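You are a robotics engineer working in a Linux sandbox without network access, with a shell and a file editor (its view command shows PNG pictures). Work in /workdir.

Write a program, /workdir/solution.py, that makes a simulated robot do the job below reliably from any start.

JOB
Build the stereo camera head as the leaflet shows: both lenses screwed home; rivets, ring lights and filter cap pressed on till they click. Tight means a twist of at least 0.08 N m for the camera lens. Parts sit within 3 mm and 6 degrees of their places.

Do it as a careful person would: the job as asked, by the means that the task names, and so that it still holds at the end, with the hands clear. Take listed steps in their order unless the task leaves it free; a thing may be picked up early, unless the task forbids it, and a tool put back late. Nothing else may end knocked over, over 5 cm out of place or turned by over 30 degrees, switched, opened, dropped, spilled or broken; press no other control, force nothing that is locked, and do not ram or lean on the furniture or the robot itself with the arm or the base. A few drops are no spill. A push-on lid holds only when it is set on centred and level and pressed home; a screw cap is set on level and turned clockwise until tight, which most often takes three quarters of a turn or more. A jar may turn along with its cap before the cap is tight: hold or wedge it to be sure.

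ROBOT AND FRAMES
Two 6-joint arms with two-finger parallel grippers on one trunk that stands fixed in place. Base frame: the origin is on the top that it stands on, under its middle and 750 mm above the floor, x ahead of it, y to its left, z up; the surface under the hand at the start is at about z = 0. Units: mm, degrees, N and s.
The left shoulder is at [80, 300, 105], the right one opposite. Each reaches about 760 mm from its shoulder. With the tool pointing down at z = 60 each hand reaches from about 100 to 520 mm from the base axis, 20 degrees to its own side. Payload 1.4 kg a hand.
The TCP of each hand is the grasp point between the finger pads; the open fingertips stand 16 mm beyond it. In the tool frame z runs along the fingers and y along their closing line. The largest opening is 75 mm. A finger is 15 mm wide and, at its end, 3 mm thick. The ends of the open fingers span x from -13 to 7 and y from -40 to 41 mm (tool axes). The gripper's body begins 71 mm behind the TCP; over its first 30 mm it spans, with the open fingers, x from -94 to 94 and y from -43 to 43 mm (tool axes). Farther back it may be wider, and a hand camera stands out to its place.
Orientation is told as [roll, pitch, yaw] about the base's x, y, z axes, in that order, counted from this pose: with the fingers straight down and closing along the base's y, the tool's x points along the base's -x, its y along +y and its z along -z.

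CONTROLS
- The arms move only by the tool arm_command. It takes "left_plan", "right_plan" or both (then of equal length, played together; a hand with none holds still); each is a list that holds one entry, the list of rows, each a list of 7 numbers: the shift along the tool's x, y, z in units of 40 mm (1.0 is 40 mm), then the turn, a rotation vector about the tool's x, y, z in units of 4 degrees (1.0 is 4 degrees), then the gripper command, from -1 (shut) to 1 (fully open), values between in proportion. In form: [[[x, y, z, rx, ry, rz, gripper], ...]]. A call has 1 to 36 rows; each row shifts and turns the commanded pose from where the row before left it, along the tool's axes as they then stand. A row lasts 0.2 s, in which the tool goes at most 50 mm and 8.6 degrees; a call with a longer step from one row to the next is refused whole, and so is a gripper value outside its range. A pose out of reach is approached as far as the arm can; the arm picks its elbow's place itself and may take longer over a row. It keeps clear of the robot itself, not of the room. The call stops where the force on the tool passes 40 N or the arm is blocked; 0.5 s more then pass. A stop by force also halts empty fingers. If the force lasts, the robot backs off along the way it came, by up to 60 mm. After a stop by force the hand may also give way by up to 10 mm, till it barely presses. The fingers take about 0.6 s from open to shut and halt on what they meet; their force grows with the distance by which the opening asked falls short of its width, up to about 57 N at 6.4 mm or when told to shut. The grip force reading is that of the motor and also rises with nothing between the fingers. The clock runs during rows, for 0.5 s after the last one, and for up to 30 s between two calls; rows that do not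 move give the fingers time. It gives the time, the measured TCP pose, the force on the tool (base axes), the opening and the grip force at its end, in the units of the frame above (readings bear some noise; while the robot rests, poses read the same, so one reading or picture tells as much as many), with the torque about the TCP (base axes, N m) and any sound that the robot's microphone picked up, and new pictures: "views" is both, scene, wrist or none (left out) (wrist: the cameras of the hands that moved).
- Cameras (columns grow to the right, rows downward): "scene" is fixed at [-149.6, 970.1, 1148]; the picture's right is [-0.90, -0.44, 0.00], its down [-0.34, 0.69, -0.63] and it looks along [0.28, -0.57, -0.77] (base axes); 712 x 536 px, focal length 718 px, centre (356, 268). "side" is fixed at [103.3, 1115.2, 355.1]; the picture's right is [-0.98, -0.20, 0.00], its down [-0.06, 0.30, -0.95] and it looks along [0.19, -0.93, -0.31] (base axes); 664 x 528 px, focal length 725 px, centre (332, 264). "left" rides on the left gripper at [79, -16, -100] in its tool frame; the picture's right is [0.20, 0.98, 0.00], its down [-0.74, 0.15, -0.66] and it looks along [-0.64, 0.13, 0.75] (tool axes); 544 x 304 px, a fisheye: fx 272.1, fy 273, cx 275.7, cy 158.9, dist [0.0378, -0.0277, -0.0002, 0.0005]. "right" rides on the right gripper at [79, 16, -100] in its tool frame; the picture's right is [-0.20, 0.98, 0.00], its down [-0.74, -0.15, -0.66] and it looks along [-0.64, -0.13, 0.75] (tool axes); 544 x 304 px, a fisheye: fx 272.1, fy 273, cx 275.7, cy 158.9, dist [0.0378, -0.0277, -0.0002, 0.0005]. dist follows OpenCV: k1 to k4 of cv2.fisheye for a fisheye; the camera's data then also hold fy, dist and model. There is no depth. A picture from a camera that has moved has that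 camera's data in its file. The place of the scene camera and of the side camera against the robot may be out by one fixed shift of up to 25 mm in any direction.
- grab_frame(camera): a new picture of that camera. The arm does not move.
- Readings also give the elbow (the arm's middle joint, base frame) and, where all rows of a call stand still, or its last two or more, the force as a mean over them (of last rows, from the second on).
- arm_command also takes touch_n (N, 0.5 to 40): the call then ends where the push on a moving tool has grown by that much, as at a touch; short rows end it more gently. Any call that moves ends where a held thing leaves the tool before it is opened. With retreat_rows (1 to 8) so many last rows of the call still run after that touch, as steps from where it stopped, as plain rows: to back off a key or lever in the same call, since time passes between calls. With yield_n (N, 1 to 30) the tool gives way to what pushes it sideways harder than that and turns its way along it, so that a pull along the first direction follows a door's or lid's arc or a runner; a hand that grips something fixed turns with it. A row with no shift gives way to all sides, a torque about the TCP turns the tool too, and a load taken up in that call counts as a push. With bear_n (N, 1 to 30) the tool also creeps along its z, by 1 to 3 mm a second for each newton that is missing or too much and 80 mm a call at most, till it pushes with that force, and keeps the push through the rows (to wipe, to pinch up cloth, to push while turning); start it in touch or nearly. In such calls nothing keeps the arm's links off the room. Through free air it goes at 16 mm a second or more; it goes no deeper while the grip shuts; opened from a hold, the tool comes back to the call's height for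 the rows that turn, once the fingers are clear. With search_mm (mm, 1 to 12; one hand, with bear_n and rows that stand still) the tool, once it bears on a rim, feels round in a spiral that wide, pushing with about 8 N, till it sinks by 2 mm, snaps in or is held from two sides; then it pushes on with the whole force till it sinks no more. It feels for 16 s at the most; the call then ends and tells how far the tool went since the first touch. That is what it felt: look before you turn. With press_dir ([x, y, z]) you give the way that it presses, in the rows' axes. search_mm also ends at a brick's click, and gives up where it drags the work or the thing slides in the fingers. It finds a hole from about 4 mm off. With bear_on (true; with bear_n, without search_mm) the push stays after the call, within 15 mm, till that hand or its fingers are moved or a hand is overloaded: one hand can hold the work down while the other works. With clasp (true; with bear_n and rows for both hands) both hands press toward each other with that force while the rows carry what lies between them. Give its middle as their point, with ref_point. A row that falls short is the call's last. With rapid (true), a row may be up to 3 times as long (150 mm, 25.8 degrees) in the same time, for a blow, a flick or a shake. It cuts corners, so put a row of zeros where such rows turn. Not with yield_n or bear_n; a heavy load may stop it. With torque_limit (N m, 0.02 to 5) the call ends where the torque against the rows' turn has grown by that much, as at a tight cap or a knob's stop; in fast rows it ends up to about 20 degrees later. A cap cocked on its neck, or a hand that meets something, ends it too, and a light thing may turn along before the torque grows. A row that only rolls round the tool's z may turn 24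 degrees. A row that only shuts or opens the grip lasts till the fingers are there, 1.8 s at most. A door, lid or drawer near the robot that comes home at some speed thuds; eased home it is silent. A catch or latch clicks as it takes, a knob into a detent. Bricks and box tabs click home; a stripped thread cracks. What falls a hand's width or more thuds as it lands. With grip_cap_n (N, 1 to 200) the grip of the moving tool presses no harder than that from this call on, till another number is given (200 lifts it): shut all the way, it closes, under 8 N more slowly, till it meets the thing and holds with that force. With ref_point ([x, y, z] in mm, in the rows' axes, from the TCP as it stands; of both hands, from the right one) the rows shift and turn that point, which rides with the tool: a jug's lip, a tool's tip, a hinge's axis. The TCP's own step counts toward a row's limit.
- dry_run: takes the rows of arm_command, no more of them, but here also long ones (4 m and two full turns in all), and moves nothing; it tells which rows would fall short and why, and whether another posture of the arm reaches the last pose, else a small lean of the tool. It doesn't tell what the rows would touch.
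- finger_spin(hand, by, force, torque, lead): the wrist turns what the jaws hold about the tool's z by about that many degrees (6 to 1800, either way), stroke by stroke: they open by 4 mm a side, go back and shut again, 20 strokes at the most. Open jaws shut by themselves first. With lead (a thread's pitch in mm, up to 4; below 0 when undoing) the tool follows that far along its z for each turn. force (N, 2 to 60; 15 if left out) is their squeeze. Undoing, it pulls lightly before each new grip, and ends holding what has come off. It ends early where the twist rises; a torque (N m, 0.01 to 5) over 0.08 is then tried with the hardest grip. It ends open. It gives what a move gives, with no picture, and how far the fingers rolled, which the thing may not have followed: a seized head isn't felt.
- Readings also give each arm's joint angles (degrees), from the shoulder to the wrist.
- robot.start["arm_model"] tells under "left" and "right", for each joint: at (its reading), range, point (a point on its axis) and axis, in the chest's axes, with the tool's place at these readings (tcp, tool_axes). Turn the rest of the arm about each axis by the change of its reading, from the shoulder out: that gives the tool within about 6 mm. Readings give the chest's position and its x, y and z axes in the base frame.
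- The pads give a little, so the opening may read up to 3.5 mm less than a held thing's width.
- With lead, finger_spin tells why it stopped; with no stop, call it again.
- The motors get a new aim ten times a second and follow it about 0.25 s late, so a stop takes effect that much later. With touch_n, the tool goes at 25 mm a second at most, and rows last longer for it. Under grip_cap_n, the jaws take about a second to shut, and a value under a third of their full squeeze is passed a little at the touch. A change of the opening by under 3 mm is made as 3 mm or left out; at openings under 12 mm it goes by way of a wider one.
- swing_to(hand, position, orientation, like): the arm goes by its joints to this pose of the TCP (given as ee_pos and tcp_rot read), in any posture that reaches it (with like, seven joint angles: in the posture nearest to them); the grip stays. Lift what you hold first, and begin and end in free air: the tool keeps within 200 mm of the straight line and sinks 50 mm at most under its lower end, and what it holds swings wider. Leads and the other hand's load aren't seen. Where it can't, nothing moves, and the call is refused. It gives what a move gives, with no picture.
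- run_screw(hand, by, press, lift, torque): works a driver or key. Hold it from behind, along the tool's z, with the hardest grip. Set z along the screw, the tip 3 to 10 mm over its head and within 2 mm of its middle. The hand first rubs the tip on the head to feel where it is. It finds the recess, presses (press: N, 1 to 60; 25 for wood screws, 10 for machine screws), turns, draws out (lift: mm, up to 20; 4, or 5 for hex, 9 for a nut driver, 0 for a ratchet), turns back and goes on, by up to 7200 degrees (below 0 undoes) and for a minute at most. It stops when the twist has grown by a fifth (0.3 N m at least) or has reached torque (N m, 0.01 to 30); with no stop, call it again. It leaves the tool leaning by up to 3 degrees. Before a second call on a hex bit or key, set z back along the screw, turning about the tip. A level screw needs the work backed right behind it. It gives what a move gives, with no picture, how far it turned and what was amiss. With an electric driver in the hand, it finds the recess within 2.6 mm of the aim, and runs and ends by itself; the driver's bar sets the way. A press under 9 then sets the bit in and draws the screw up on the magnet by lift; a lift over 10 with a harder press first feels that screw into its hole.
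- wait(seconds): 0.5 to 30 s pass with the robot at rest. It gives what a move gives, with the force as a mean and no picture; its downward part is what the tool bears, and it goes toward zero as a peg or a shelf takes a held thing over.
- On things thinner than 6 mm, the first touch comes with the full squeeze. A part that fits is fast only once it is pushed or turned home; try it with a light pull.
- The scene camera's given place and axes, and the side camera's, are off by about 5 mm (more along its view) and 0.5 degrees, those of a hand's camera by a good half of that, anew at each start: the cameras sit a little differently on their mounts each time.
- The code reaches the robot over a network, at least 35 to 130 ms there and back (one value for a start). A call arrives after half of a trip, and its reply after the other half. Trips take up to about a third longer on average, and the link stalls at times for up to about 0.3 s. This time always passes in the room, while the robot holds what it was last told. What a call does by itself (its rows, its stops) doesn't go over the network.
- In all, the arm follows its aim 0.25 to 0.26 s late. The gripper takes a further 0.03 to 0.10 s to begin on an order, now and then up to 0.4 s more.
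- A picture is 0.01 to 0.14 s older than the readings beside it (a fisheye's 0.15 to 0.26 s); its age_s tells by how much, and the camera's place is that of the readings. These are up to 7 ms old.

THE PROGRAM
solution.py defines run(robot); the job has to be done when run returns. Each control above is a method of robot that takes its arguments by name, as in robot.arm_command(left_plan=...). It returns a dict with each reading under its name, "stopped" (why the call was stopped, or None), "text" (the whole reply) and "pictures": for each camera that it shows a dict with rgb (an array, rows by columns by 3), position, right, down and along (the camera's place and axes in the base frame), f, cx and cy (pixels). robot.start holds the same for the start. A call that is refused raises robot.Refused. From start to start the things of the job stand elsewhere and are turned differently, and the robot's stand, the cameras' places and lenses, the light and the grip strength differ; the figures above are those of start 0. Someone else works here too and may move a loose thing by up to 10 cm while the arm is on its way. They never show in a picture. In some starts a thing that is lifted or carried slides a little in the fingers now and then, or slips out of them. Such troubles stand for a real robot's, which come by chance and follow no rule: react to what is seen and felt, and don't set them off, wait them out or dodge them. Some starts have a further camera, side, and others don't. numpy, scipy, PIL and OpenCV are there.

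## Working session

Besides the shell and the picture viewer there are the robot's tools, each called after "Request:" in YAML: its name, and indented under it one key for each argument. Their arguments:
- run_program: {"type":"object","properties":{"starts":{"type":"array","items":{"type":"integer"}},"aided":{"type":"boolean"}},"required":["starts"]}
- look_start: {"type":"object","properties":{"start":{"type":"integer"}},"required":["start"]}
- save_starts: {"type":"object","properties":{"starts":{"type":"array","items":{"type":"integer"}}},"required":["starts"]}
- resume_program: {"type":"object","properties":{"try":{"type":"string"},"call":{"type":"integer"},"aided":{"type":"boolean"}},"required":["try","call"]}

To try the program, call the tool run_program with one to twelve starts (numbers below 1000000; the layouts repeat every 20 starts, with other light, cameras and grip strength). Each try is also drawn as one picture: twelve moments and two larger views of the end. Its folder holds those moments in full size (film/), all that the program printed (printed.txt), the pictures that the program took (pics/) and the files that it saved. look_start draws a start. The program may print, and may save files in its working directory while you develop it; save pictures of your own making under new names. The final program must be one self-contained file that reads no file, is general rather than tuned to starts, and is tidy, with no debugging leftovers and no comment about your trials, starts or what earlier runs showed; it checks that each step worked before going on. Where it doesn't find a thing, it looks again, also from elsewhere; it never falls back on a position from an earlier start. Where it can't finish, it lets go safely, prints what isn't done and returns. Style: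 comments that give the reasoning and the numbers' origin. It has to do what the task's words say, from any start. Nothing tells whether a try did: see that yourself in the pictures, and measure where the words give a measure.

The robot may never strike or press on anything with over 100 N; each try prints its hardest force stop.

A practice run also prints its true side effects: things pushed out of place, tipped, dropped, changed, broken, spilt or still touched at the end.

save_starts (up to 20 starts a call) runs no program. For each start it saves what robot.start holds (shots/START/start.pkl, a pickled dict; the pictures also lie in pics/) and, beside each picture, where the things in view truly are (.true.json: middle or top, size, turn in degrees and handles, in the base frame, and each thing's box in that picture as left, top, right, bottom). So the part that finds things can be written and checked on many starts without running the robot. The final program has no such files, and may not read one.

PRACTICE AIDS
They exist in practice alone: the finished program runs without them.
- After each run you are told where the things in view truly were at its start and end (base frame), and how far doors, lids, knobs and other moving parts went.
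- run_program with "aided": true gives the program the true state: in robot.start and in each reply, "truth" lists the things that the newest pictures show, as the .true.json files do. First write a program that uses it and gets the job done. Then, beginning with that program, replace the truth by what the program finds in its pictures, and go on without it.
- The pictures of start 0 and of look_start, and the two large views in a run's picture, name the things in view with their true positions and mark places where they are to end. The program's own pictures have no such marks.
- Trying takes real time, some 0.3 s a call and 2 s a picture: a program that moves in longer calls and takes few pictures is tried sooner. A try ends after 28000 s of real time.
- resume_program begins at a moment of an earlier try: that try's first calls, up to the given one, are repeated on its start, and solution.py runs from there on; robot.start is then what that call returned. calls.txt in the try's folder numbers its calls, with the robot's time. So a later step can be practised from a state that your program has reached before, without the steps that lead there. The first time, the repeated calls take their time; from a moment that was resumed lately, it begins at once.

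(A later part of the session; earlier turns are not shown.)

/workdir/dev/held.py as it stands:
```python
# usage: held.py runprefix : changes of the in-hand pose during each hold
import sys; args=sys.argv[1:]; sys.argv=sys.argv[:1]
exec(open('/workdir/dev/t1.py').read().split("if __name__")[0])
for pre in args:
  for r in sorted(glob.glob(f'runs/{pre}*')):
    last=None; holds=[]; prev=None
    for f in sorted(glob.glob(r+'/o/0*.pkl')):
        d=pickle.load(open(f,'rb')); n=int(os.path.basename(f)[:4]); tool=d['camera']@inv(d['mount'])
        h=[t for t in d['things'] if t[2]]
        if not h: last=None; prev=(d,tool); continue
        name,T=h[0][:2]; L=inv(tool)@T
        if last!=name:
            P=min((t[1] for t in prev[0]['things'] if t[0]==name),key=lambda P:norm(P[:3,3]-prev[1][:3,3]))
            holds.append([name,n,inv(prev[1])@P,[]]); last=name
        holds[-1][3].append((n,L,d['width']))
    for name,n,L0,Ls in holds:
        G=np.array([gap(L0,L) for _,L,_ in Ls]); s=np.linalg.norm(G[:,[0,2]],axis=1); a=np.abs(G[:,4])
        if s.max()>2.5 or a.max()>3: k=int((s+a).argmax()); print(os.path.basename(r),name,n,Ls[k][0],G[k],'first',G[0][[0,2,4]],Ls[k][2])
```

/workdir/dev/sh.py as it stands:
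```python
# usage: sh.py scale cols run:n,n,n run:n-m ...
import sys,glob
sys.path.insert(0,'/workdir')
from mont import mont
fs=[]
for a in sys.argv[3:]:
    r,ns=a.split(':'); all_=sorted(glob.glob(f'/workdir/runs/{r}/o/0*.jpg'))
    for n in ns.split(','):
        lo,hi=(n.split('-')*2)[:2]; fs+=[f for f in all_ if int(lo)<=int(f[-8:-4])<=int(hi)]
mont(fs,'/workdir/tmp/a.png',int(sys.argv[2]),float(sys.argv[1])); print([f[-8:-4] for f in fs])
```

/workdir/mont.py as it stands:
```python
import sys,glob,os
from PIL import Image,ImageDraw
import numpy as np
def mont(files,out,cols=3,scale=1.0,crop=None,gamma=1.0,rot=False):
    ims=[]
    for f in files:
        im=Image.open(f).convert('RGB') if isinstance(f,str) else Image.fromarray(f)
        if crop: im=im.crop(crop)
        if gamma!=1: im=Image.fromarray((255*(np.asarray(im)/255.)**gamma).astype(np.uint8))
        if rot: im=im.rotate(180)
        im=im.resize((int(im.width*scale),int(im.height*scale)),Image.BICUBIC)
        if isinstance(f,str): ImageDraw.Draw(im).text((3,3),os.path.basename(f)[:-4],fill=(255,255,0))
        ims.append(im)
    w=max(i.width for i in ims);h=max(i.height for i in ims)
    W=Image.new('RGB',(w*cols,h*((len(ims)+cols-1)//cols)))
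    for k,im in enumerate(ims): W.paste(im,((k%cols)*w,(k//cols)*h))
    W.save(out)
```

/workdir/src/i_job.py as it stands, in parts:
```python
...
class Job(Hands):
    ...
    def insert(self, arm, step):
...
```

```bash
cd /workdir && grep -v -E ' share |head pan, tilt: \[[-0-9., ]*\]$' runs/024_start36/log.txt | awk '$1>=245 && $1<=310' | cut -c1-140 ; echo; grep -v -E ' share |head pan, tilt: \[[-0-9., ]*\]$' runs/024_start39/log.txt | awk '$1>=258 && $1<=315' | cut -c1-140; echo; grep -v -E ' share |head pan, tilt: \[[-0-9., ]*\]$' runs/024_start35/log.txt | awk '$1>=270 && $1<=400' | cut -c1-140; python dev/held.py 024
```

```text
 252   404 at grasp [ 0.29  0.03  1.21  0.03 -0.13  0.18]
 253   406 gripped 19.10 59.00
 255   408 in hand [-0.68 -0.05 24.51] 0.69
 255   408 seat cost 0.47 -66.37
 259   418 STATE over 4 wall 1070.48 cpu 27.51
 261   421 hover 0.58 [ 0.54 -0.92  3.19 -0.29 -0.21  0.33]
 262   423 dipped [ 0.12 -0.22  1.13  0.21 -0.12  0.22] [-0.34, 1.73, 2.12]
 264   426     stray 0.45 [ 1.71 -3.23 15.68  4.23  3.26 -0.04]
 264   426 hover 1.26 [ 1.77 -4.43 17.69  3.74  3.38  0.05]
 270   440 SETBACK the dot projector has slid in the fingers
 271   442 grasp dot projector 5.09 0 -24.00 0.00
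 278   449 at grasp [ 0.1  -1.08  0.12 -0.28 -0.05  0.2 ]
 279   451 gripped 19.10 58.70
 281   453 in hand [-0.6  -0.11 26.14] 1.36
 281   453 seat cost 1.06 -67.62
 284   458 STATE over 4 wall 1174.39 cpu 30.29
 287   464 hover 1.28 [ 1.   -1.32  2.53 -0.74 -0.25  0.32]
 290   470 hover 0.21 [ 0.41 -0.39  2.66 -0.35 -0.11 -0.04]
 291   473 dipped [ 0.83 -0.46  0.8   0.18 -0.11 -0.44] [-0.05, 0.1, 2.17]
 293   475 hover 0.53 [ 0.5  -0.78  2.01 -0.03 -0.26  0.02]
 294   478 dipped [ 0.73 -0.92  1.27  0.6  -0.24 -0.19] [0.2, 0.8, 1.32]
 296   480 hover 0.47 [ 0.23 -0.4   2.14  0.25 -0.12 -0.3 ]
 297   483 dipped [ 0.01  0.4  -3.5   1.16  0.   -0.41] [-0.38, 0.96, -0.38]
 298   484 sunk 16.80 [ 0.74 -0.83  1.03 -0.06 -0.45 -0.29] level 19.33 [1.53, -1.91, 1.55]
 299   484 seen [-0.13 -0.53  0.71 -0.54 -0.44 -0.51]
 303   490 PLACED dot projector True [ 0.04  0.27  0.08 -0.03 -0.08  0.23] 18.38
 303   490 STATE before 5 wall 1257.67 cpu 33.06
 303   490 grasp face plate 1.60 0 -29.91 0.34
 310   500 at grasp [ 0.07 -0.04  0.12  0.17  0.3   0.03]

 258   413 hover 1.57 [-0.96 -1.6   2.38  0.04  0.14 -0.16]
 260   416 hover 0.43 [ 0.04 -0.11  2.27 -0.18  0.01  0.15]
 261   418 dipped [-0.25  0.74 -2.67  0.84  0.17  0.07] [-0.35, 0.9, -1.12]
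 262   420 sunk 16.80 [ 0.12 -1.39  1.29 -0.14  0.11  0.15] level 19.57 [0.31, -2.16, 2.39]
 263   420 seen [-0.05 -0.63  1.26 -0.16  0.18  0.12]
 267   425 PLACED dot projector True [-0.43 -0.39  0.03 -0.08 -0.14  1.07] 18.33
 267   425 STATE before 5 wall 1105.43 cpu 25.87
 267   425 grasp face plate 31.34 0 -90.10 0.08
 274   434 at grasp [ 0.73  0.16 -0.57  0.23  0.19 -0.17]
 275   436 gripped 5.30 56.90
 277   438 in hand [ -0.65 -40.02  22.57] 0.50
 277   438 seat cost 16.05 -108.89
 278   440   !! arm_command stopped in row 5 (left hand): the held thing left the tool; the commanded pose is now the measured one stopped i
 278   440 SETBACK the left arm was stopped: stopped in row 5 (left hand): the held thing left the tool; the commanded pose is now the measu
 278   440 LOST face plate [262.44 199.01  91.42]
 284   447 FOUND face plate [255.57 216.59   0.55] 88.59 1.54
 284   447 grasp face plate 31.80 0 -91.41 1.54
 291   457 at grasp [-0.4   0.38 -0.49  0.12  0.26 -0.04]
 292   459 gripped 5.30 57.30
 294   461 in hand [-0.44 39.96 22.46] 0.41
 294   461 seat cost 16.09 -109.01
 299   468 STATE over 5 wall 1210.52 cpu 28.21
 301   471 hover 0.47 [ 0.33  0.08  2.31 -0.04  0.29  0.15]
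 302   473 dipped [ 0.62  0.58  1.73  0.33 -0.16  0.05] [-0.28, 0.08, 3.58]
 303   474 wiggle 0 [-1.81  0.39 13.74  0.43  0.12 -0.1 ] [0.42, 0.1, 2.82]
 304   476 wiggle 1 [ 1.36 -0.92 14.04  0.31 -0.49 -0.41] [-0.67, 0.9, 2.57]
 305   478 wiggle 2 [-4.11  4.39 10.84  1.47  0.67 -0.68] [0.91, -0.88, 0.44]
 307   481 sunk 40.80 [-0.37  0.53  1.3   0.58 -0.05 -0.2 ] level 43.60 [-0.27, -0.1, 4.42]
 308   481 seen [-1.44  0.11  1.48  0.66 -0.09 -0.35]
 312   487 PLACED face plate True [-0.57  0.86  0.47  0.51 -0.17 -0.26] 42.77
 312   487 STATE before 6 wall 1279.53 cpu 29.45
 312   487 grasp rivet 0.17 0 40.00 0.06

 273   459     stray 0.45 [-0.76 -0.54 -4.78 -1.26  2.26 -0.06]
 275   461 STATE over 5 wall 1296.53 cpu 24.76
 279   470 hover 4.56 [ 1.02  3.34 11.56 -0.1   0.36 -0.42]
 283   478 hover 4.51 [ 0.64  3.2  11.46  0.01 -0.47 -0.67]
 287   486 hover 4.18 [ 1.75  2.53 12.88 -0.45 -0.16 -1.04]
 288   489 dipped [ 1.21  2.63 11.    0.15  0.37 -0.92] [1.0, 1.35, 10.09]
 289   490 wiggle 0 [ 0.    0.94 24.02 -0.25  1.04 -0.6 ] [0.83, 0.91, 5.46]
 290   492 wiggle 1 [ 3.02  2.5  24.39  0.07  0.72 -0.39] [-0.3, 0.2, 4.74]
 291   494 wiggle 2 [ 0.13  1.73 24.27 -0.22  1.45 -0.4 ] [1.32, 0.26, 4.98]
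 292   495 wiggle 3 [ 3.48  2.49 24.12 -0.16  1.01 -0.2 ] [-0.36, -0.91, 6.13]
 293   497 wiggle 4 [ 0.06  3.24 24.01  0.    1.8  -0.09] [2.31, -1.55, 6.99]
 294   498 wiggle 5 [ 3.29  2.57 23.73 -0.38  1.61  0.19] [-0.13, 0.71, 6.6]
 295   500 wiggle 6 [ 0.18  7.4  24.99  0.73  2.4   0.14] [1.21, -1.14, 4.8]
 296   502 wiggle 7 [ 0.96  2.36 24.53 -0.32  2.43  0.29] [-0.76, 2.91, 4.12]
 297   504 wiggle 8 [ 2.62  7.77 24.81  1.07  2.49  0.35] [0.32, 0.16, 3.86]
 298   505 wiggle 9 [-0.62  3.25 24.35  0.08  3.35  0.6 ] [1.41, 0.58, 5.58]
 299   507 wiggle 10 [ 4.63  6.65 24.16  0.65  2.53  0.73] [-0.33, -0.6, 4.26]
 300   508 wiggle 11 [-3.21  3.32 24.29 -0.11  4.47  1.08] [1.22, 0.73, 4.17]
 305   518 hover 3.05 [ 1.08  1.56 12.65 -0.25 -0.42 -1.02]
 309   526 hover 3.60 [ 1.25  2.11 12.34 -0.09 -0.46 -0.89]
 313   535 hover 3.79 [ 0.82  2.35 12.34  0.07 -0.3  -0.95]
 314   537 dipped [ 1.11  2.57 11.3   1.02  0.01 -1.02] [0.37, -0.56, 10.38]
 315   539 wiggle 0 [-1.01  0.57 24.49  1.03  0.33 -0.73] [0.21, 1.54, 5.26]
 316   540 wiggle 1 [ 2.17  2.26 24.78  1.69  0.11 -0.51] [-0.41, 0.3, 4.93]
 317   542 wiggle 2 [-1.81  0.54 24.58  1.56  0.68 -0.51] [0.63, 2.19, 4.32]
 318   544 wiggle 3 [ 2.4   0.81 24.68  1.69  0.11 -0.31] [-0.84, 1.24, 3.42]
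 319   545 wiggle 4 [-2.54  0.87 25.44  2.22  1.1  -0.17] [0.57, 1.92, 2.6]
 320   547 wiggle 5 [ 2.83 -3.88 24.9   1.46  0.41  0.09] [-0.81, 1.67, 4.66]
 321   548 wiggle 6 [-0.13 -0.32 25.37  2.47  1.23  0.04] [0.25, 0.44, 3.24]
 322   550 wiggle 7 [ 1.97 -7.51 24.77  1.26  1.11  0.29] [-0.48, 1.87, 4.34]
 323   552 wiggle 8 [ 3.13 -3.65 24.81  2.34  1.17  0.24] [0.39, -0.78, 3.16]
 324   553 wiggle 9 [ -1.12 -12.04  24.78   0.74   2.13   0.48] [0.39, 2.89, 3.26]
 325   555 wiggle 10 [ 4.87 -8.59 24.35  2.01  1.18  0.62] [-0.36, -0.87, 2.48]
 326   557 wiggle 11 [ -0.41 -11.07  24.31   1.62   2.26   0.72] [1.14, 1.42, 4.21]
 331   566 hover 1.94 [ 2.48 -1.41 10.07 -0.34 -0.52 -0.54]
 335   574 hover 1.49 [ 1.91 -1.03 10.05 -0.34 -0.58 -0.59]
 339   583 hover 1.08 [ 1.31 -0.9  10.19 -0.04 -0.64 -0.66]
 340   585 dipped [ 0.74 -0.91  9.53  1.19 -0.41 -0.83] [-0.03, 1.44, 7.23]
 341   587 wiggle 0 [ 0.08 -0.28 22.86  1.73 -0.39 -0.45] [0.31, 0.44, 4.55]
 342   589 wiggle 1 [ 0.72 -6.09 22.9   1.12 -0.29 -0.26] [-0.62, 1.82, 4.36]
 343   590 wiggle 2 [ 2.65 -4.06 22.82  1.95 -0.35 -0.14] [-0.27, 0.71, 3.49]
 344   592 wiggle 3 [-0.69 -7.55 22.56  1.68  0.17  0.16] [0.86, 1.56, 4.68]
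 345   593 wiggle 4 [ 3.92 -5.99 22.55  2.2  -0.53  0.16] [-0.69, 1.06, 2.93]
 346   595 wiggle 5 [-2.18 -7.92 22.79  2.17  0.46  0.88] [1.55, 0.59, 4.4]
 347   597 wiggle 6 [  6.98 -10.8   21.36   1.75  -1.19   1.22] [-1.0, 1.35, 3.45]
 348   598 wiggle 7 [-0.19 -9.12 22.19  2.45  0.07  1.48] [0.58, 0.35, 2.04]
 349   600 wiggle 8 [  6.37 -19.17  18.44   0.82  -1.09   1.81] [-0.91, 3.24, 3.17]
 350   602 wiggle 9 [  5.12 -15.61  18.89   2.77  -0.55   1.67] [0.72, -0.54, 3.45]
 351   603 wiggle 10 [  3.91 -20.68  17.76   2.32  -0.3    1.77] [0.21, 1.73, 4.58]
 352   605 wiggle 11 [  6.87 -15.45  18.04   4.04  -0.52   1.82] [0.16, -1.46, 3.84]
 357   614 hover 3.59 [-1.66 -2.83  2.1   0.11 -0.5  -0.21]
 361   623 hover 2.52 [ 0.14 -2.82  5.57 -0.43 -0.19 -0.28]
 365   631 hover 0.68 [ 0.65  0.35  5.75  0.02 -0.22 -0.18]
 366   633 dipped [1.24 2.53 5.19 0.52 0.03 0.04] [-0.44, 0.96, 7.87]
 367   635 wiggle 0 [ 0.03  1.66 17.6   0.38  0.61  0.83] [0.71, -0.38, 9.46]
 368   637 wiggle 1 [ 3.06  5.13 17.26  0.99  0.21  1.24] [0.01, -0.94, 7.66]
 369   638 wiggle 2 [ 0.03  4.72 17.23  0.87  0.88  1.55] [0.61, 0.62, 8.55]
 370   640 wiggle 3 [ 3.75  5.46 17.08  0.94  0.44  1.94] [-1.29, -0.39, 6.88]
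 371   642 wiggle 4 [-1.76  8.51 14.61  1.61  2.02  2.59] [-0.07, 0.76, 4.73]
 372   643 wiggle 5 [ 1.96  6.07 13.85  0.94  1.61  3.26] [-1.31, 2.64, 6.25]
 373   645 wiggle 6 [ 0.59  8.71 14.19  1.53  1.85  3.29] [0.7, -1.12, 6.78]
 374   646 wiggle 7 [ 1.32  5.45 13.61  0.76  1.77  3.66] [-0.73, 1.91, 6.84]
 375   648 wiggle 8 [ 2.39  8.96 13.94  1.41  1.47  3.58] [0.34, -4.63, 9.76]
 376   650 wiggle 9 [-0.63  5.89 13.57  0.79  1.87  3.66] [0.86, 0.69, 7.71]
 377   651 wiggle 10 [ 3.21  7.39 13.16  1.03  1.27  3.76] [-0.88, -2.67, 8.21]
 378   653 wiggle 11 [-0.97  6.16 13.57  0.78  1.87  3.86] [1.25, -0.62, 8.39]
 383   662 hover 3.86 [-1.23  2.59  5.51  0.37  0.26 -0.31]
 387   671 hover 0.68 [-1.03 -0.5   1.14 -0.    0.08  0.01]
 388   673 dipped [-1.19 -0.55  0.6   0.03  0.18  0.11] [0.09, -1.38, 7.53]
 389   675 wiggle 0 [-0.09 -1.01 12.69  0.07 -0.04  0.6 ] [-0.81, -0.12, 6.72]
 390   676 wiggle 1 [-3.43 -1.8  12.69  0.03  0.5   0.6 ] [0.91, -0.15, 8.32]
 391   678 wiggle 2 [-0.18 -1.33 12.45  0.09  0.06  0.8 ] [-1.2, 0.07, 7.91]
 392   680 wiggle 3 [-3.51 -0.07  7.85  0.48  0.98  1.12] [1.15, -1.52, 5.18]
 394   683 sunk 40.80 [-1.46 -0.09  4.03 -0.35  0.3   0.69] level 46.31 [0.18, -1.94, 5.51]
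 395   683 seen [-1.39 -0.27  3.71 -0.46 -0.52  0.53]
 399   691 hover 0.91 [ 1.69 -1.07  4.83  0.12  0.15 -0.06]
024_start30 rivet 364 413 [ -9.51  -0.66  -2.88   2.53 -29.56   1.5 ] first [ 0.09 -0.59  1.05] 13.4
024_start30 rivet 438 507 [ 41.   225.33 -74.68 -11.16 -29.44  57.18] first [ 41.06 -74.32 -28.5 ] 13.4
024_start30 rivet 526 557 [119.04 254.36 -61.7  -28.13 -61.43  55.37] first [134.06 -76.19 -29.55] 13.4
024_start30 rivet 585 588 [ 29.66 158.4  -58.98   7.47 -63.85  -1.21] first [ 29.66 -58.98 -63.85] 13.4
024_start30 rivet 673 720 [121.11 252.88 -61.86 -28.15 -61.49  55.62] first [121.11 -61.86 -61.49] 13.4
024_start33 sensor board 155 155 [-0.3  -0.07 -0.76 -0.56 -3.45 -0.5 ] first [-0.3  -0.76 -3.45] 42.9
024_start34 face plate 268 288 [ 0.02 -0.64  2.87  0.11 -1.43 -0.12] first [ 0.02 -0.16 -0.01] 5.2
024_start34 rivet 408 541 [ 0.01  0.38 -1.39  0.6   4.72 -0.03] first [-1.25 -1.5   1.18] 13.5
024_start35 face plate 269 630 [-0.34  0.18  6.35  2.02 -3.25  0.13] first [ 0.1  -0.22 -0.01] 5.3
024_start35 face plate 652 762 [-0.34 -0.25  6.66 -0.56 -1.81  0.09] first [ 0.07 -0.12 -0.22] 5.2
024_start36 dot projector 255 264 [ -3.82   0.15 -16.43   1.82   5.44   0.46] first [-0.15 -0.77  0.55] 19.1
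```

```bash
cd /workdir && grep -v -E 'head pan, tilt: \[[-0-9., ]*\]$' runs/024_start35/log.txt | awk '$1>=225 && $1<=280' | cut -c1-140; python dev/sh.py 0.7 3 024_start35:255-283
```

```text
 227   369     dot projector share 0.83 n 101 tint 0.62 0.96 [-0.11  1.39  0.12  0.21 -0.07  0.92]
 227   369     face plate share 0.91 n 119 tint 0.95 0.94 [ 0.18  0.07  0.48  0.14 -0.03 -0.05]
 229   370     dot projector share 0.71 n 100 tint 0.74 0.94 [-0.01  0.44 -0.05  0.02 -0.15  0.45]
 229   370     face plate share 0.92 n 110 tint 0.86 0.94 [ 0.18  0.38  0.26  0.1  -0.09  0.02]
 232   376     dot projector share 0.64 n 100 tint 0.68 0.94 [-0.4  -0.16  0.02 -0.02  0.02  0.38]
 232   376     face plate share 0.95 n 72 tint 0.91 0.92 [ 0.31 -0.1   0.42  0.05 -0.   -0.03]
 232   376 at grasp [-1.14 -0.2  -0.23 -0.06 -0.27  0.15]
 233   378 gripped 19.10 50.60
 235   379     dot projector share 0.74 n 53 tint 0.60 0.67 [ 0.04 -0.01  0.23 -0.32 -0.01  0.85]
 235   379 in hand [ 1.29 -0.18 26.24] 0.57
 235   379 seat cost 20.08 -111.40
 239   392     housing share 0.76 n 350 tint 0.95 0.90 [-1.41 -1.26  0.28  0.15 -0.31 -0.23]
 239   392       . housing share 0.87 n 238 [168.85 -20.71   0.57] 69.26
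 239   392       . sensor board share 0.80 n 19 [49.71  0.21 26.3 ] -0.01
 239   392       . sensor board share 0.00 n 0 [-49.75  -0.7   26.28] 0.15
 239   392       . lens mount share 0.75 n 75 [49.89  0.09 28.87] 0.07
 239   392       . lens mount share 0.85 n 20 [-50.75  -0.    28.63] 0.06
 239   392     dot projector share 0.78 n 53 tint 0.65 0.76 [-0.17  0.06  0.05  0.01  0.22 -0.38]
 239   392 STATE over 4 wall 1068.62 cpu 21.35
 242   398     housing share 0.76 n 336 tint 0.95 0.89 [0.79 1.2  0.22 0.19 0.11 0.27]
 242   398       . housing share 0.88 n 208 [168.91 -20.63   0.59] 69.27
 242   398       . sensor board share 0.73 n 21 [49.78  0.09 26.25] 0.02
 242   398       . sensor board share 0.00 n 0 [-49.77  -0.7   26.28] 0.14
 242   398       . lens mount share 0.73 n 80 [49.78  0.06 28.91] 0.20
 242   398       . lens mount share 0.73 n 25 [-50.96  -0.12  28.66] 0.07
 242   398     dot projector share 0.69 n 52 tint 0.67 0.71 [-0.02  0.09  0.04 -0.01  0.21 -0.08]
 242   398 hover 1.80 [-1.26 -1.43  1.17 -0.13  0.25 -0.25]
 246   406     housing share 0.76 n 341 tint 0.94 0.91 [-0.27  0.25  0.12  0.09  0.04  0.1 ]
 246   406       . housing share 0.85 n 214 [168.91 -20.58   0.59] 69.31
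 246   406       . sensor board share 0.76 n 15 [49.78  0.03 26.24] 0.02
 246   406       . sensor board share 0.00 n 0 [-49.78  -0.71  26.28] 0.13
 246   406       . lens mount share 0.73 n 84 [49.7   0.04 28.94] 0.29
 246   406       . lens mount share 0.67 n 25 [-51.04  -0.2   28.67] 0.07
 246   406     dot projector share 0.78 n 53 tint 0.68 0.78 [-0.03  0.17  0.06  0.13  0.12  0.09]
 246   406 hover 0.84 [ 0.98 -0.49  2.22 -0.   -0.07 -0.07]
 250   414     housing share 0.78 n 339 tint 0.95 0.89 [-0.03 -0.31  0.15  0.01  0.02 -0.01]
 250   414       . housing share 0.87 n 212 [168.9 -20.6   0.6] 69.32
 250   414       . sensor board share 0.72 n 21 [49.77 -0.02 26.23] 0.03
 250   414       . sensor board share 0.00 n 0 [-49.79  -0.72  26.28] 0.12
 250   414       . lens mount share 0.73 n 84 [49.65  0.02 28.97] 0.34
 250   414       . lens mount share 0.71 n 23 [-51.11  -0.22  28.68] 0.07
 250   414     dot projector share 0.78 n 51 tint 0.67 0.71 [ 0.02  0.02  0.01  0.04  0.06 -0.11]
 250   414 hover 0.60 [-0.42 -0.56  2.69 -0.34 -0.24 -0.19]
 251   417 dipped [-0.56  0.67 -1.2   0.65  0.15  0.01] [0.42, 0.25, 0.04]
 252   418 sunk 16.80 [-0.1  -0.69 -0.24  0.02  0.17  0.1 ] level 18.06 [0.36, -1.24, 2.95]
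 253   418     housing share 0.73 n 343 tint 0.91 0.91 [ 0.28 -0.47 -0.24 -0.11  0.01  0.05]
 253   418       . housing share 0.87 n 197 [169.04 -20.74   0.6 ] 69.37
 253   418       . sensor board share 0.78 n 23 [49.72 -0.15 26.23] 0.02
 253   418       . sensor board share 0.00 n 0 [-49.8   -0.72  26.28] 0.12
 253   418       . lens mount share 0.70 n 89 [49.5   0.13 29.  ] 0.12
 253   418       . lens mount share 0.49 n 29 [-51.21  -0.23  28.68] 0.06
 253   418     dot projector share 0.67 n 42 tint 0.70 0.69 [-0.07 -0.07  0.02 -0.1   0.34 -0.11]
 253   418 seen [-0.43 -0.37 -0.05  0.07  0.4   0.03]
 257   424     housing share 0.73 n 442 tint 0.94 0.90 [-0.08  0.93  0.25  0.14 -0.01 -0.01]
 257   424       . housing share 0.78 n 253 [169.02 -20.56   0.61] 69.34
 257   424       . sensor board share 0.78 n 18 [49.7  -0.16 26.24] 0.07
 257   424       . sensor board share 0.74 n 17 [-50.25  -0.41  26.3 ] 0.02
 257   424       . lens mount share 0.73 n 75 [49.48  0.1  29.01] 0.10
 257   424       . lens mount share 0.73 n 76 [-51.13  -0.22  28.69] -0.06
 257   424     dot projector share 0.67 n 91 tint 0.71 0.91 [-0.06 -0.4   0.09 -0.19  0.19  0.97]
 257   424 PLACED dot projector True [-0.32 -0.07  0.07  0.06  0.09  0.77] 18.37
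 257   424 STATE before 5 wall 1159.24 cpu 23.17
 257   424 grasp face plate 32.05 0 100.60 0.72
 261   436     face plate share 0.81 n 224 tint 0.97 0.95 [ 0.48  1.35  0.92  0.18 -0.32 -0.03]
 263   438     face plate share 0.82 n 233 tint 0.97 0.94 [ 0.4  -0.21 -0.03 -0.07 -0.22 -0.11]
 266   443     face plate share 0.84 n 220 tint 0.97 0.94 [ 0.27 -1.22  0.08  0.09  0.08 -0.26]
 266   443 at grasp [-0.63  0.83  0.33  0.24 -0.09 -0.37]
 267   445 gripped 5.50 49.90
 269   446     face plate share 0.84 n 200 tint 0.97 0.95 [-0.92 -0.43  0.18  0.12 -0.07 -0.15]
 269   446 in hand [ 0.71 39.94 21.59] 0.89
 269   446 seat cost 21.98 -110.26
 273   459     housing share 0.26 n 193 tint 0.49 0.06 [-3.71  0.29 -0.39  0.03  0.12  0.63]
 273   459     stray 0.45 [-0.76 -0.54 -4.78 -1.26  2.26 -0.06]
 273   459     face plate share 0.85 n 202 tint 0.97 0.94 [-0.7  -0.11 -5.16 -1.22  1.85 -0.12]
 275   461     housing share 0.52 n 93 tint 0.76 0.05 [-3.17 -0.52  0.12  0.3   0.2   0.34]
 275   461       . housing share 0.19 n 6 [169.02 -20.56   0.59] 69.33
 275   461       . sensor board share 0.84 n 9 [49.66 -0.12 26.24] 0.09
 275   461       . sensor board share 0.19 n 7 [-50.21  -0.39  26.3 ] 0.03
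 275   461       . lens mount share 0.72 n 37 [49.44  0.12 29.01] 0.11
 275   461       . lens mount share 0.27 n 17 [-51.12  -0.21  28.69] -0.06
 275   461       . dot projector share 0.43 n 19 [-0.36 -0.2  18.3 ] -179.23
 275   461     face plate share 0.81 n 201 tint 0.97 0.95 [ 0.06 -0.07 -0.4  -0.1  -0.22 -0.05]
 275   461 STATE over 5 wall 1296.53 cpu 24.76
 279   470     housing share 0.58 n 103 tint 0.85 0.04 [-1.   -1.03 -0.24  0.18  0.18  0.52]
 279   470       . housing share 0.00 n 0 [168.42 -20.67   0.61] 69.42
 279   470       . sensor board share 0.81 n 10 [49.65 -0.1  26.24] 0.10
 279   470       . sensor board share 0.00 n 0 [-50.21  -0.39  26.3 ] 0.03
 279   470       . lens mount share 0.83 n 35 [49.44  0.13 29.01] 0.12
 279   470       . lens mount share 0.41 n 18 [-51.13  -0.2   28.69] -0.06
 279   470       . dot projector share 0.42 n 30 [-0.34 -0.21 18.3 ] -179.23
 279   470     face plate share 0.74 n 201 tint 0.97 0.95 [-0.49  0.21  1.24 -0.05  0.89 -0.12]
 279   470 hover 4.56 [ 1.02  3.34 11.56 -0.1   0.36 -0.42]
['0257', '0261', '0263', '0266', '0269', '0273', '0275', '0279', '0283']
```

View /workdir/tmp/a.png

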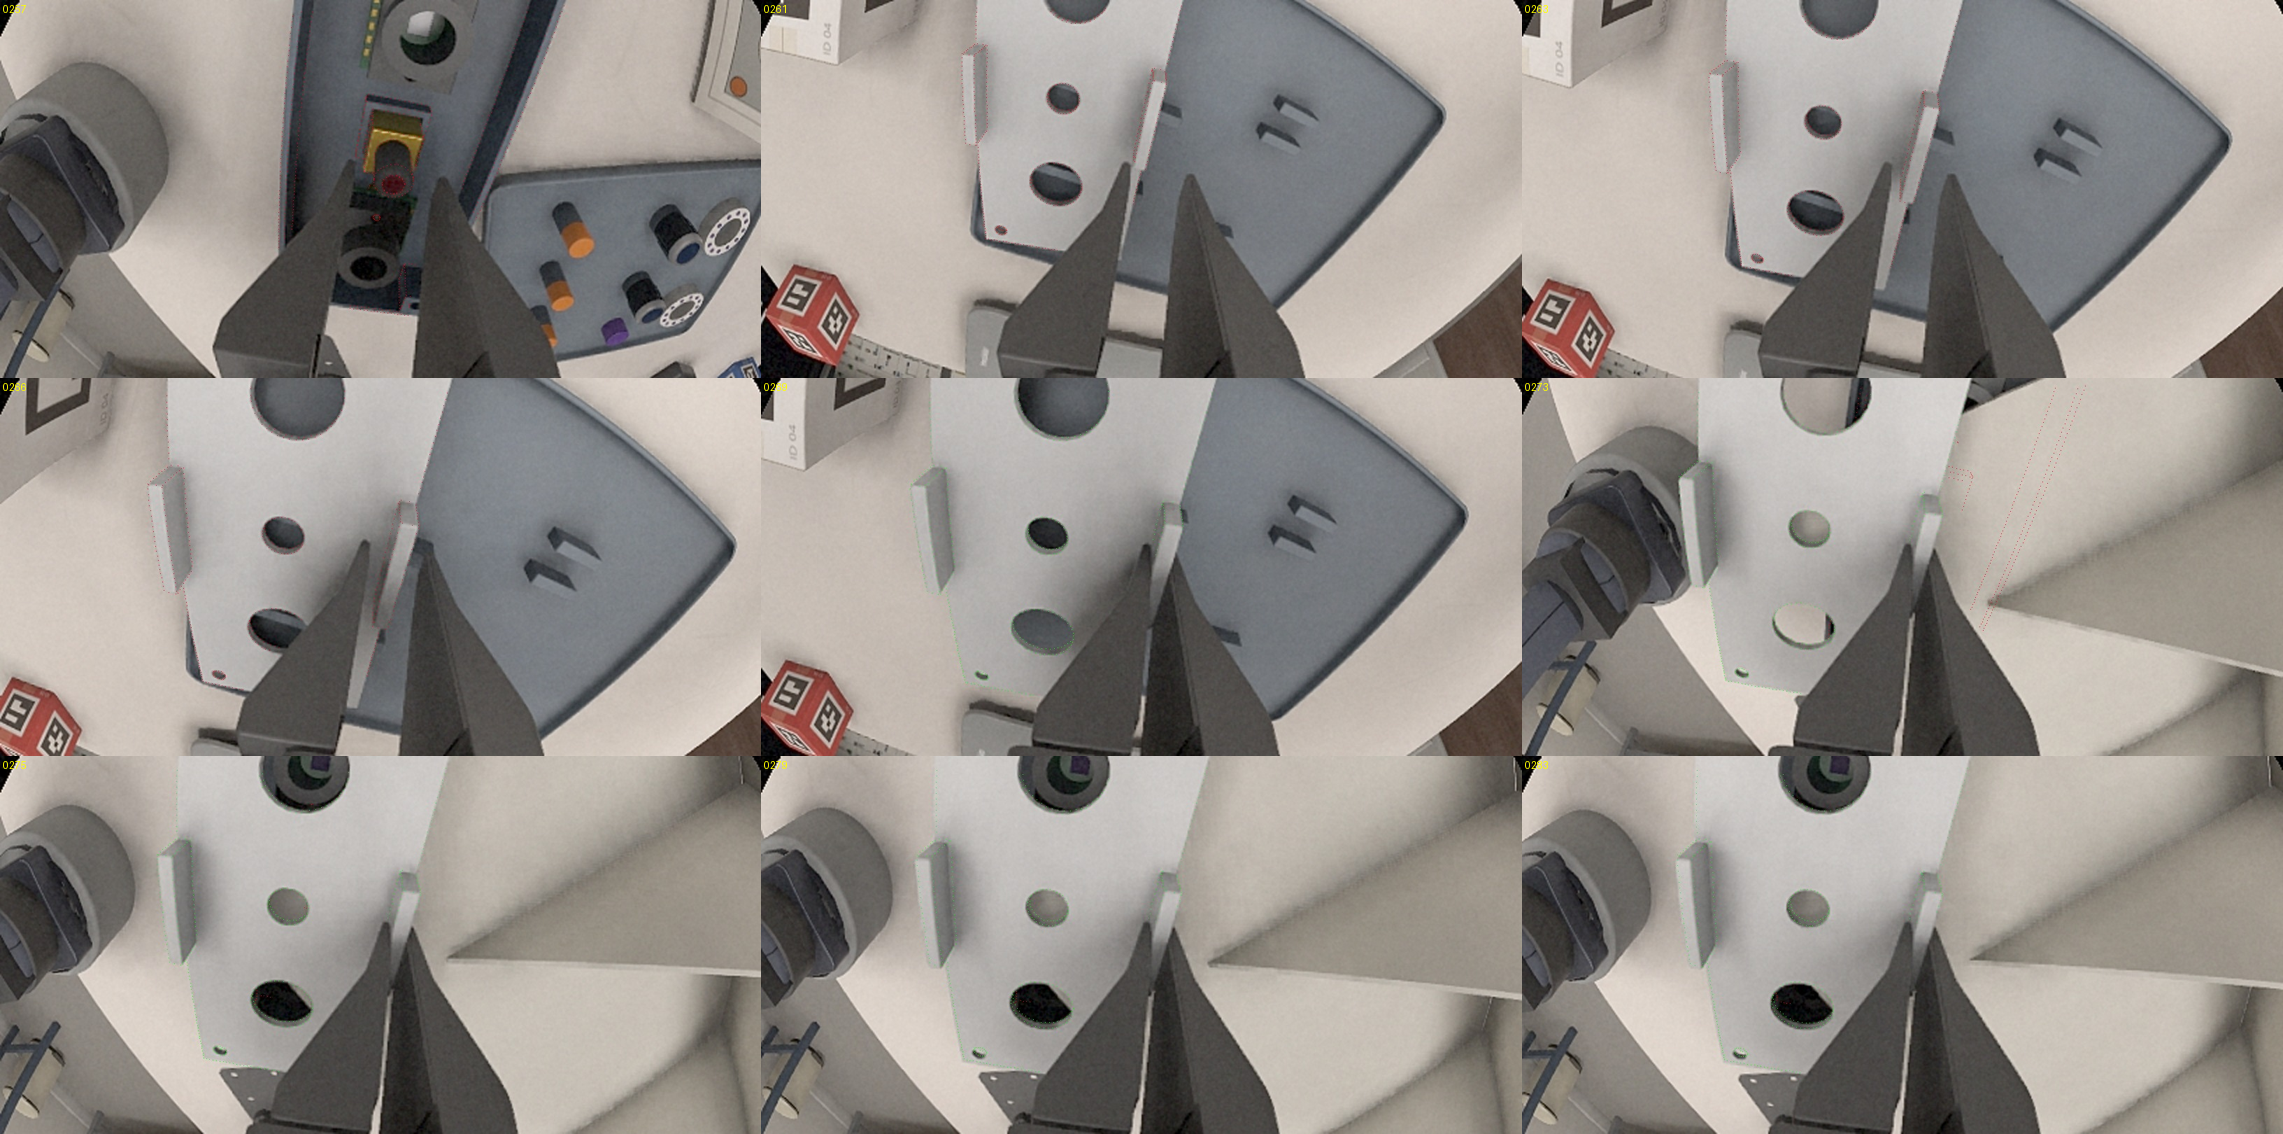

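View /workdir/runs/024_start35/film.png

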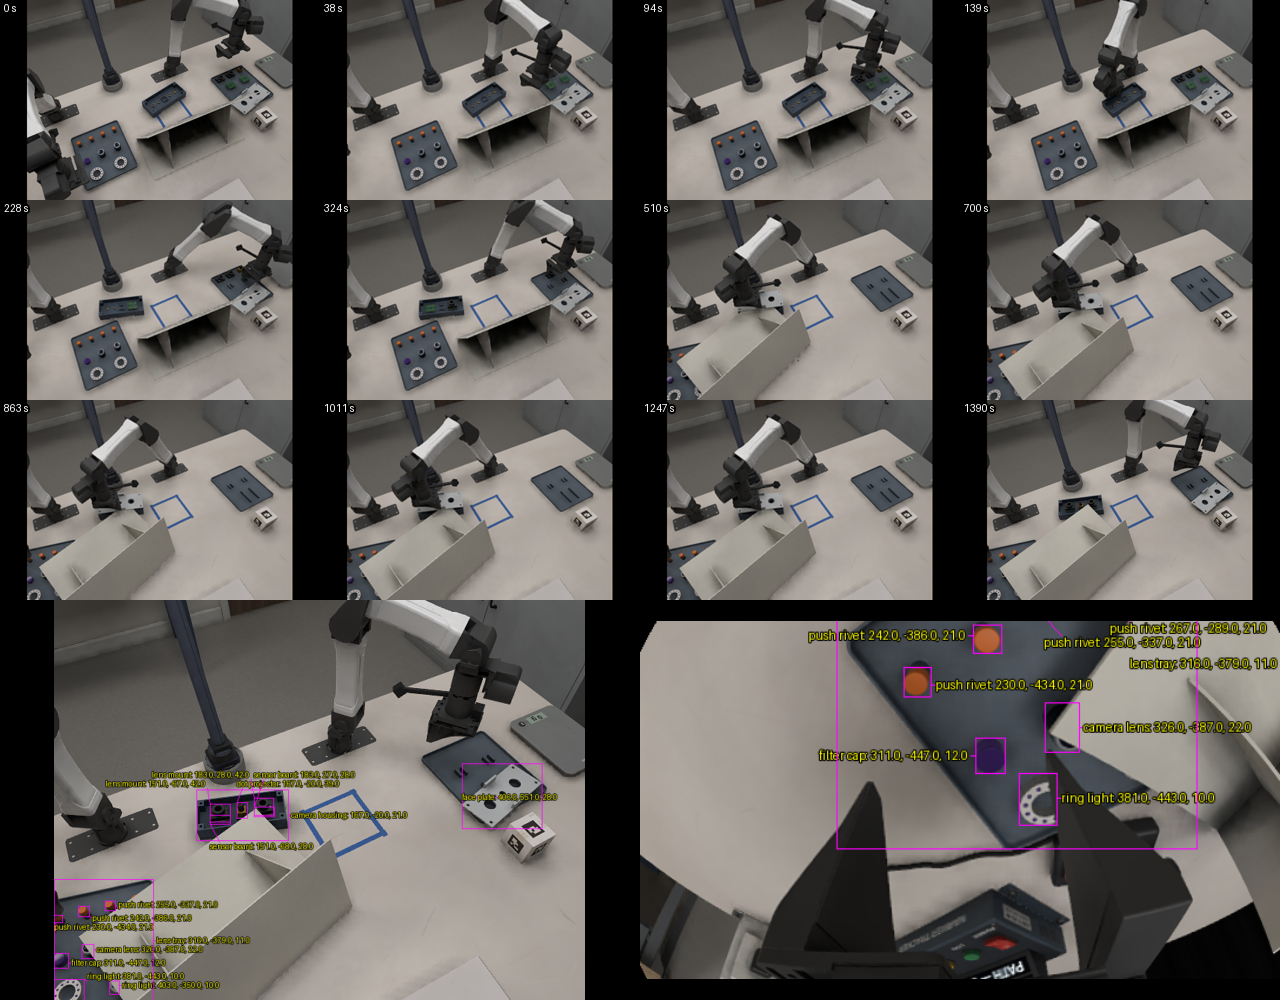

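```bash
cd /workdir && sed -n '268,276p' runs/024_start35/calls.txt | cut -c1-300; ls runs/024_start35/film; ls shots | head -30; python - <<'EOF'
import json,glob
for s in range(20):
    f=glob.glob(f'/workdir/shots/{s}/pics/*scene*.true.json')
    if not f: continue
    d=json.load(open(f[0])); L=d if isinstance(d,list) else d.get('things',d)
    print(s,[(t['name'],t['centre'],t.get('size'),t.get('yaw')) for t in L if 'leaf' in t['name'] or 'stand' in t['name']])
print([t['name'] for t in L])
EOF
```

```text
268 446.5 s arm_command
269 446.6 s grab_frame
270 454.6 s arm_command
271 457.9 s arm_command
272 458.7 s swing_to
273 458.8 s grab_frame
274 461.0 s arm_command
275 461.1 s grab_frame
276 464.2 s arm_command
00_0s.png
01_38s.png
02_94s.png
03_139s.png
04_228s.png
05_324s.png
06_510s.png
07_700s.png
08_863s.png
09_1011s.png
10_1247s.png
11_1390s.png
0
1
10
11
12
13
14
15
16
17
18
19
2
3
4
5
6
7
8
9
0 []
1 []
2 []
3 []
4 []
5 []
6 []
7 []
8 []
9 []
10 []
11 []
12 []
13 []
14 []
15 []
16 []
17 []
18 []
19 []
['camera housing', 'dot projector', 'face plate', 'sensor board', 'lens mount', 'sensor board', 'lens mount', 'push rivet', 'push rivet', 'push rivet', 'push rivet', 'camera lens', 'camera lens', 'ring light', 'ring light', 'filter cap']
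```

```bash
cd /workdir && cat mont.py; cat > dev/top.py <<'EOF'
import sys,pickle,glob,json,numpy as np,cv2
sys.path.insert(0,'/workdir')
from mont import mont
ims=[]
for s in map(int,sys.argv[1].split(',')):
    st=pickle.load(open(f'/workdir/shots/{s}/start.pkl','rb')); p=st['pictures']['scene']
    R=np.c_[p['right'],p['down'],p['along']]; o=np.array(p['position'])
    X,Y=np.meshgrid(np.arange(0,760,1.6),np.arange(750,-520,-1.6),indexing='xy')
    P=(np.stack([X,Y,0*X],-1)-o)@R
    u=(P[...,0]/P[...,2]*p['f']+p['cx']).astype(np.float32); v=(P[...,1]/P[...,2]*p['f']+p['cy']).astype(np.float32)
    im=cv2.remap(np.array(p['rgb']),u,v,cv2.INTER_LINEAR)
    for x in range(100,760,100): im[:,int(x/1.6)]=(255,0,0) if x==400 else (0,160,0)
    for y in range(-400,701,100): im[int((750-y)/1.6)]=(255,0,0) if abs(y) in(0,400) else (0,160,0)
    d=json.load(open(glob.glob(f'/workdir/shots/{s}/pics/*scene*.true.json')[0])); L=d if isinstance(d,list) else d['things']
    for t in L:
        if 'ring' in t['name'] or 'mount' in t['name']: cv2.circle(im,(int(t['centre'][0]/1.6),int((750-t['centre'][1])/1.6)),3,(255,255,0),-1)
    cv2.putText(im,str(s),(3,20),0,0.8,(255,255,0),2); ims.append(im)
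mont(ims,'/workdir/tmp/a.png',5)
EOF
python dev/top.py 15,14,12,17,13,9,1,0,10,18
```

```text
import sys,glob,os
from PIL import Image,ImageDraw
import numpy as np
def mont(files,out,cols=3,scale=1.0,crop=None,gamma=1.0,rot=False):
    ims=[]
    for f in files:
        im=Image.open(f).convert('RGB') if isinstance(f,str) else Image.fromarray(f)
        if crop: im=im.crop(crop)
        if gamma!=1: im=Image.fromarray((255*(np.asarray(im)/255.)**gamma).astype(np.uint8))
        if rot: im=im.rotate(180)
        im=im.resize((int(im.width*scale),int(im.height*scale)),Image.BICUBIC)
        if isinstance(f,str): ImageDraw.Draw(im).text((3,3),os.path.basename(f)[:-4],fill=(255,255,0))
        ims.append(im)
    w=max(i.width for i in ims);h=max(i.height for i in ims)
    W=Image.new('RGB',(w*cols,h*((len(ims)+cols-1)//cols)))
    for k,im in enumerate(ims): W.paste(im,((k%cols)*w,(k//cols)*h))
    W.save(out)
```

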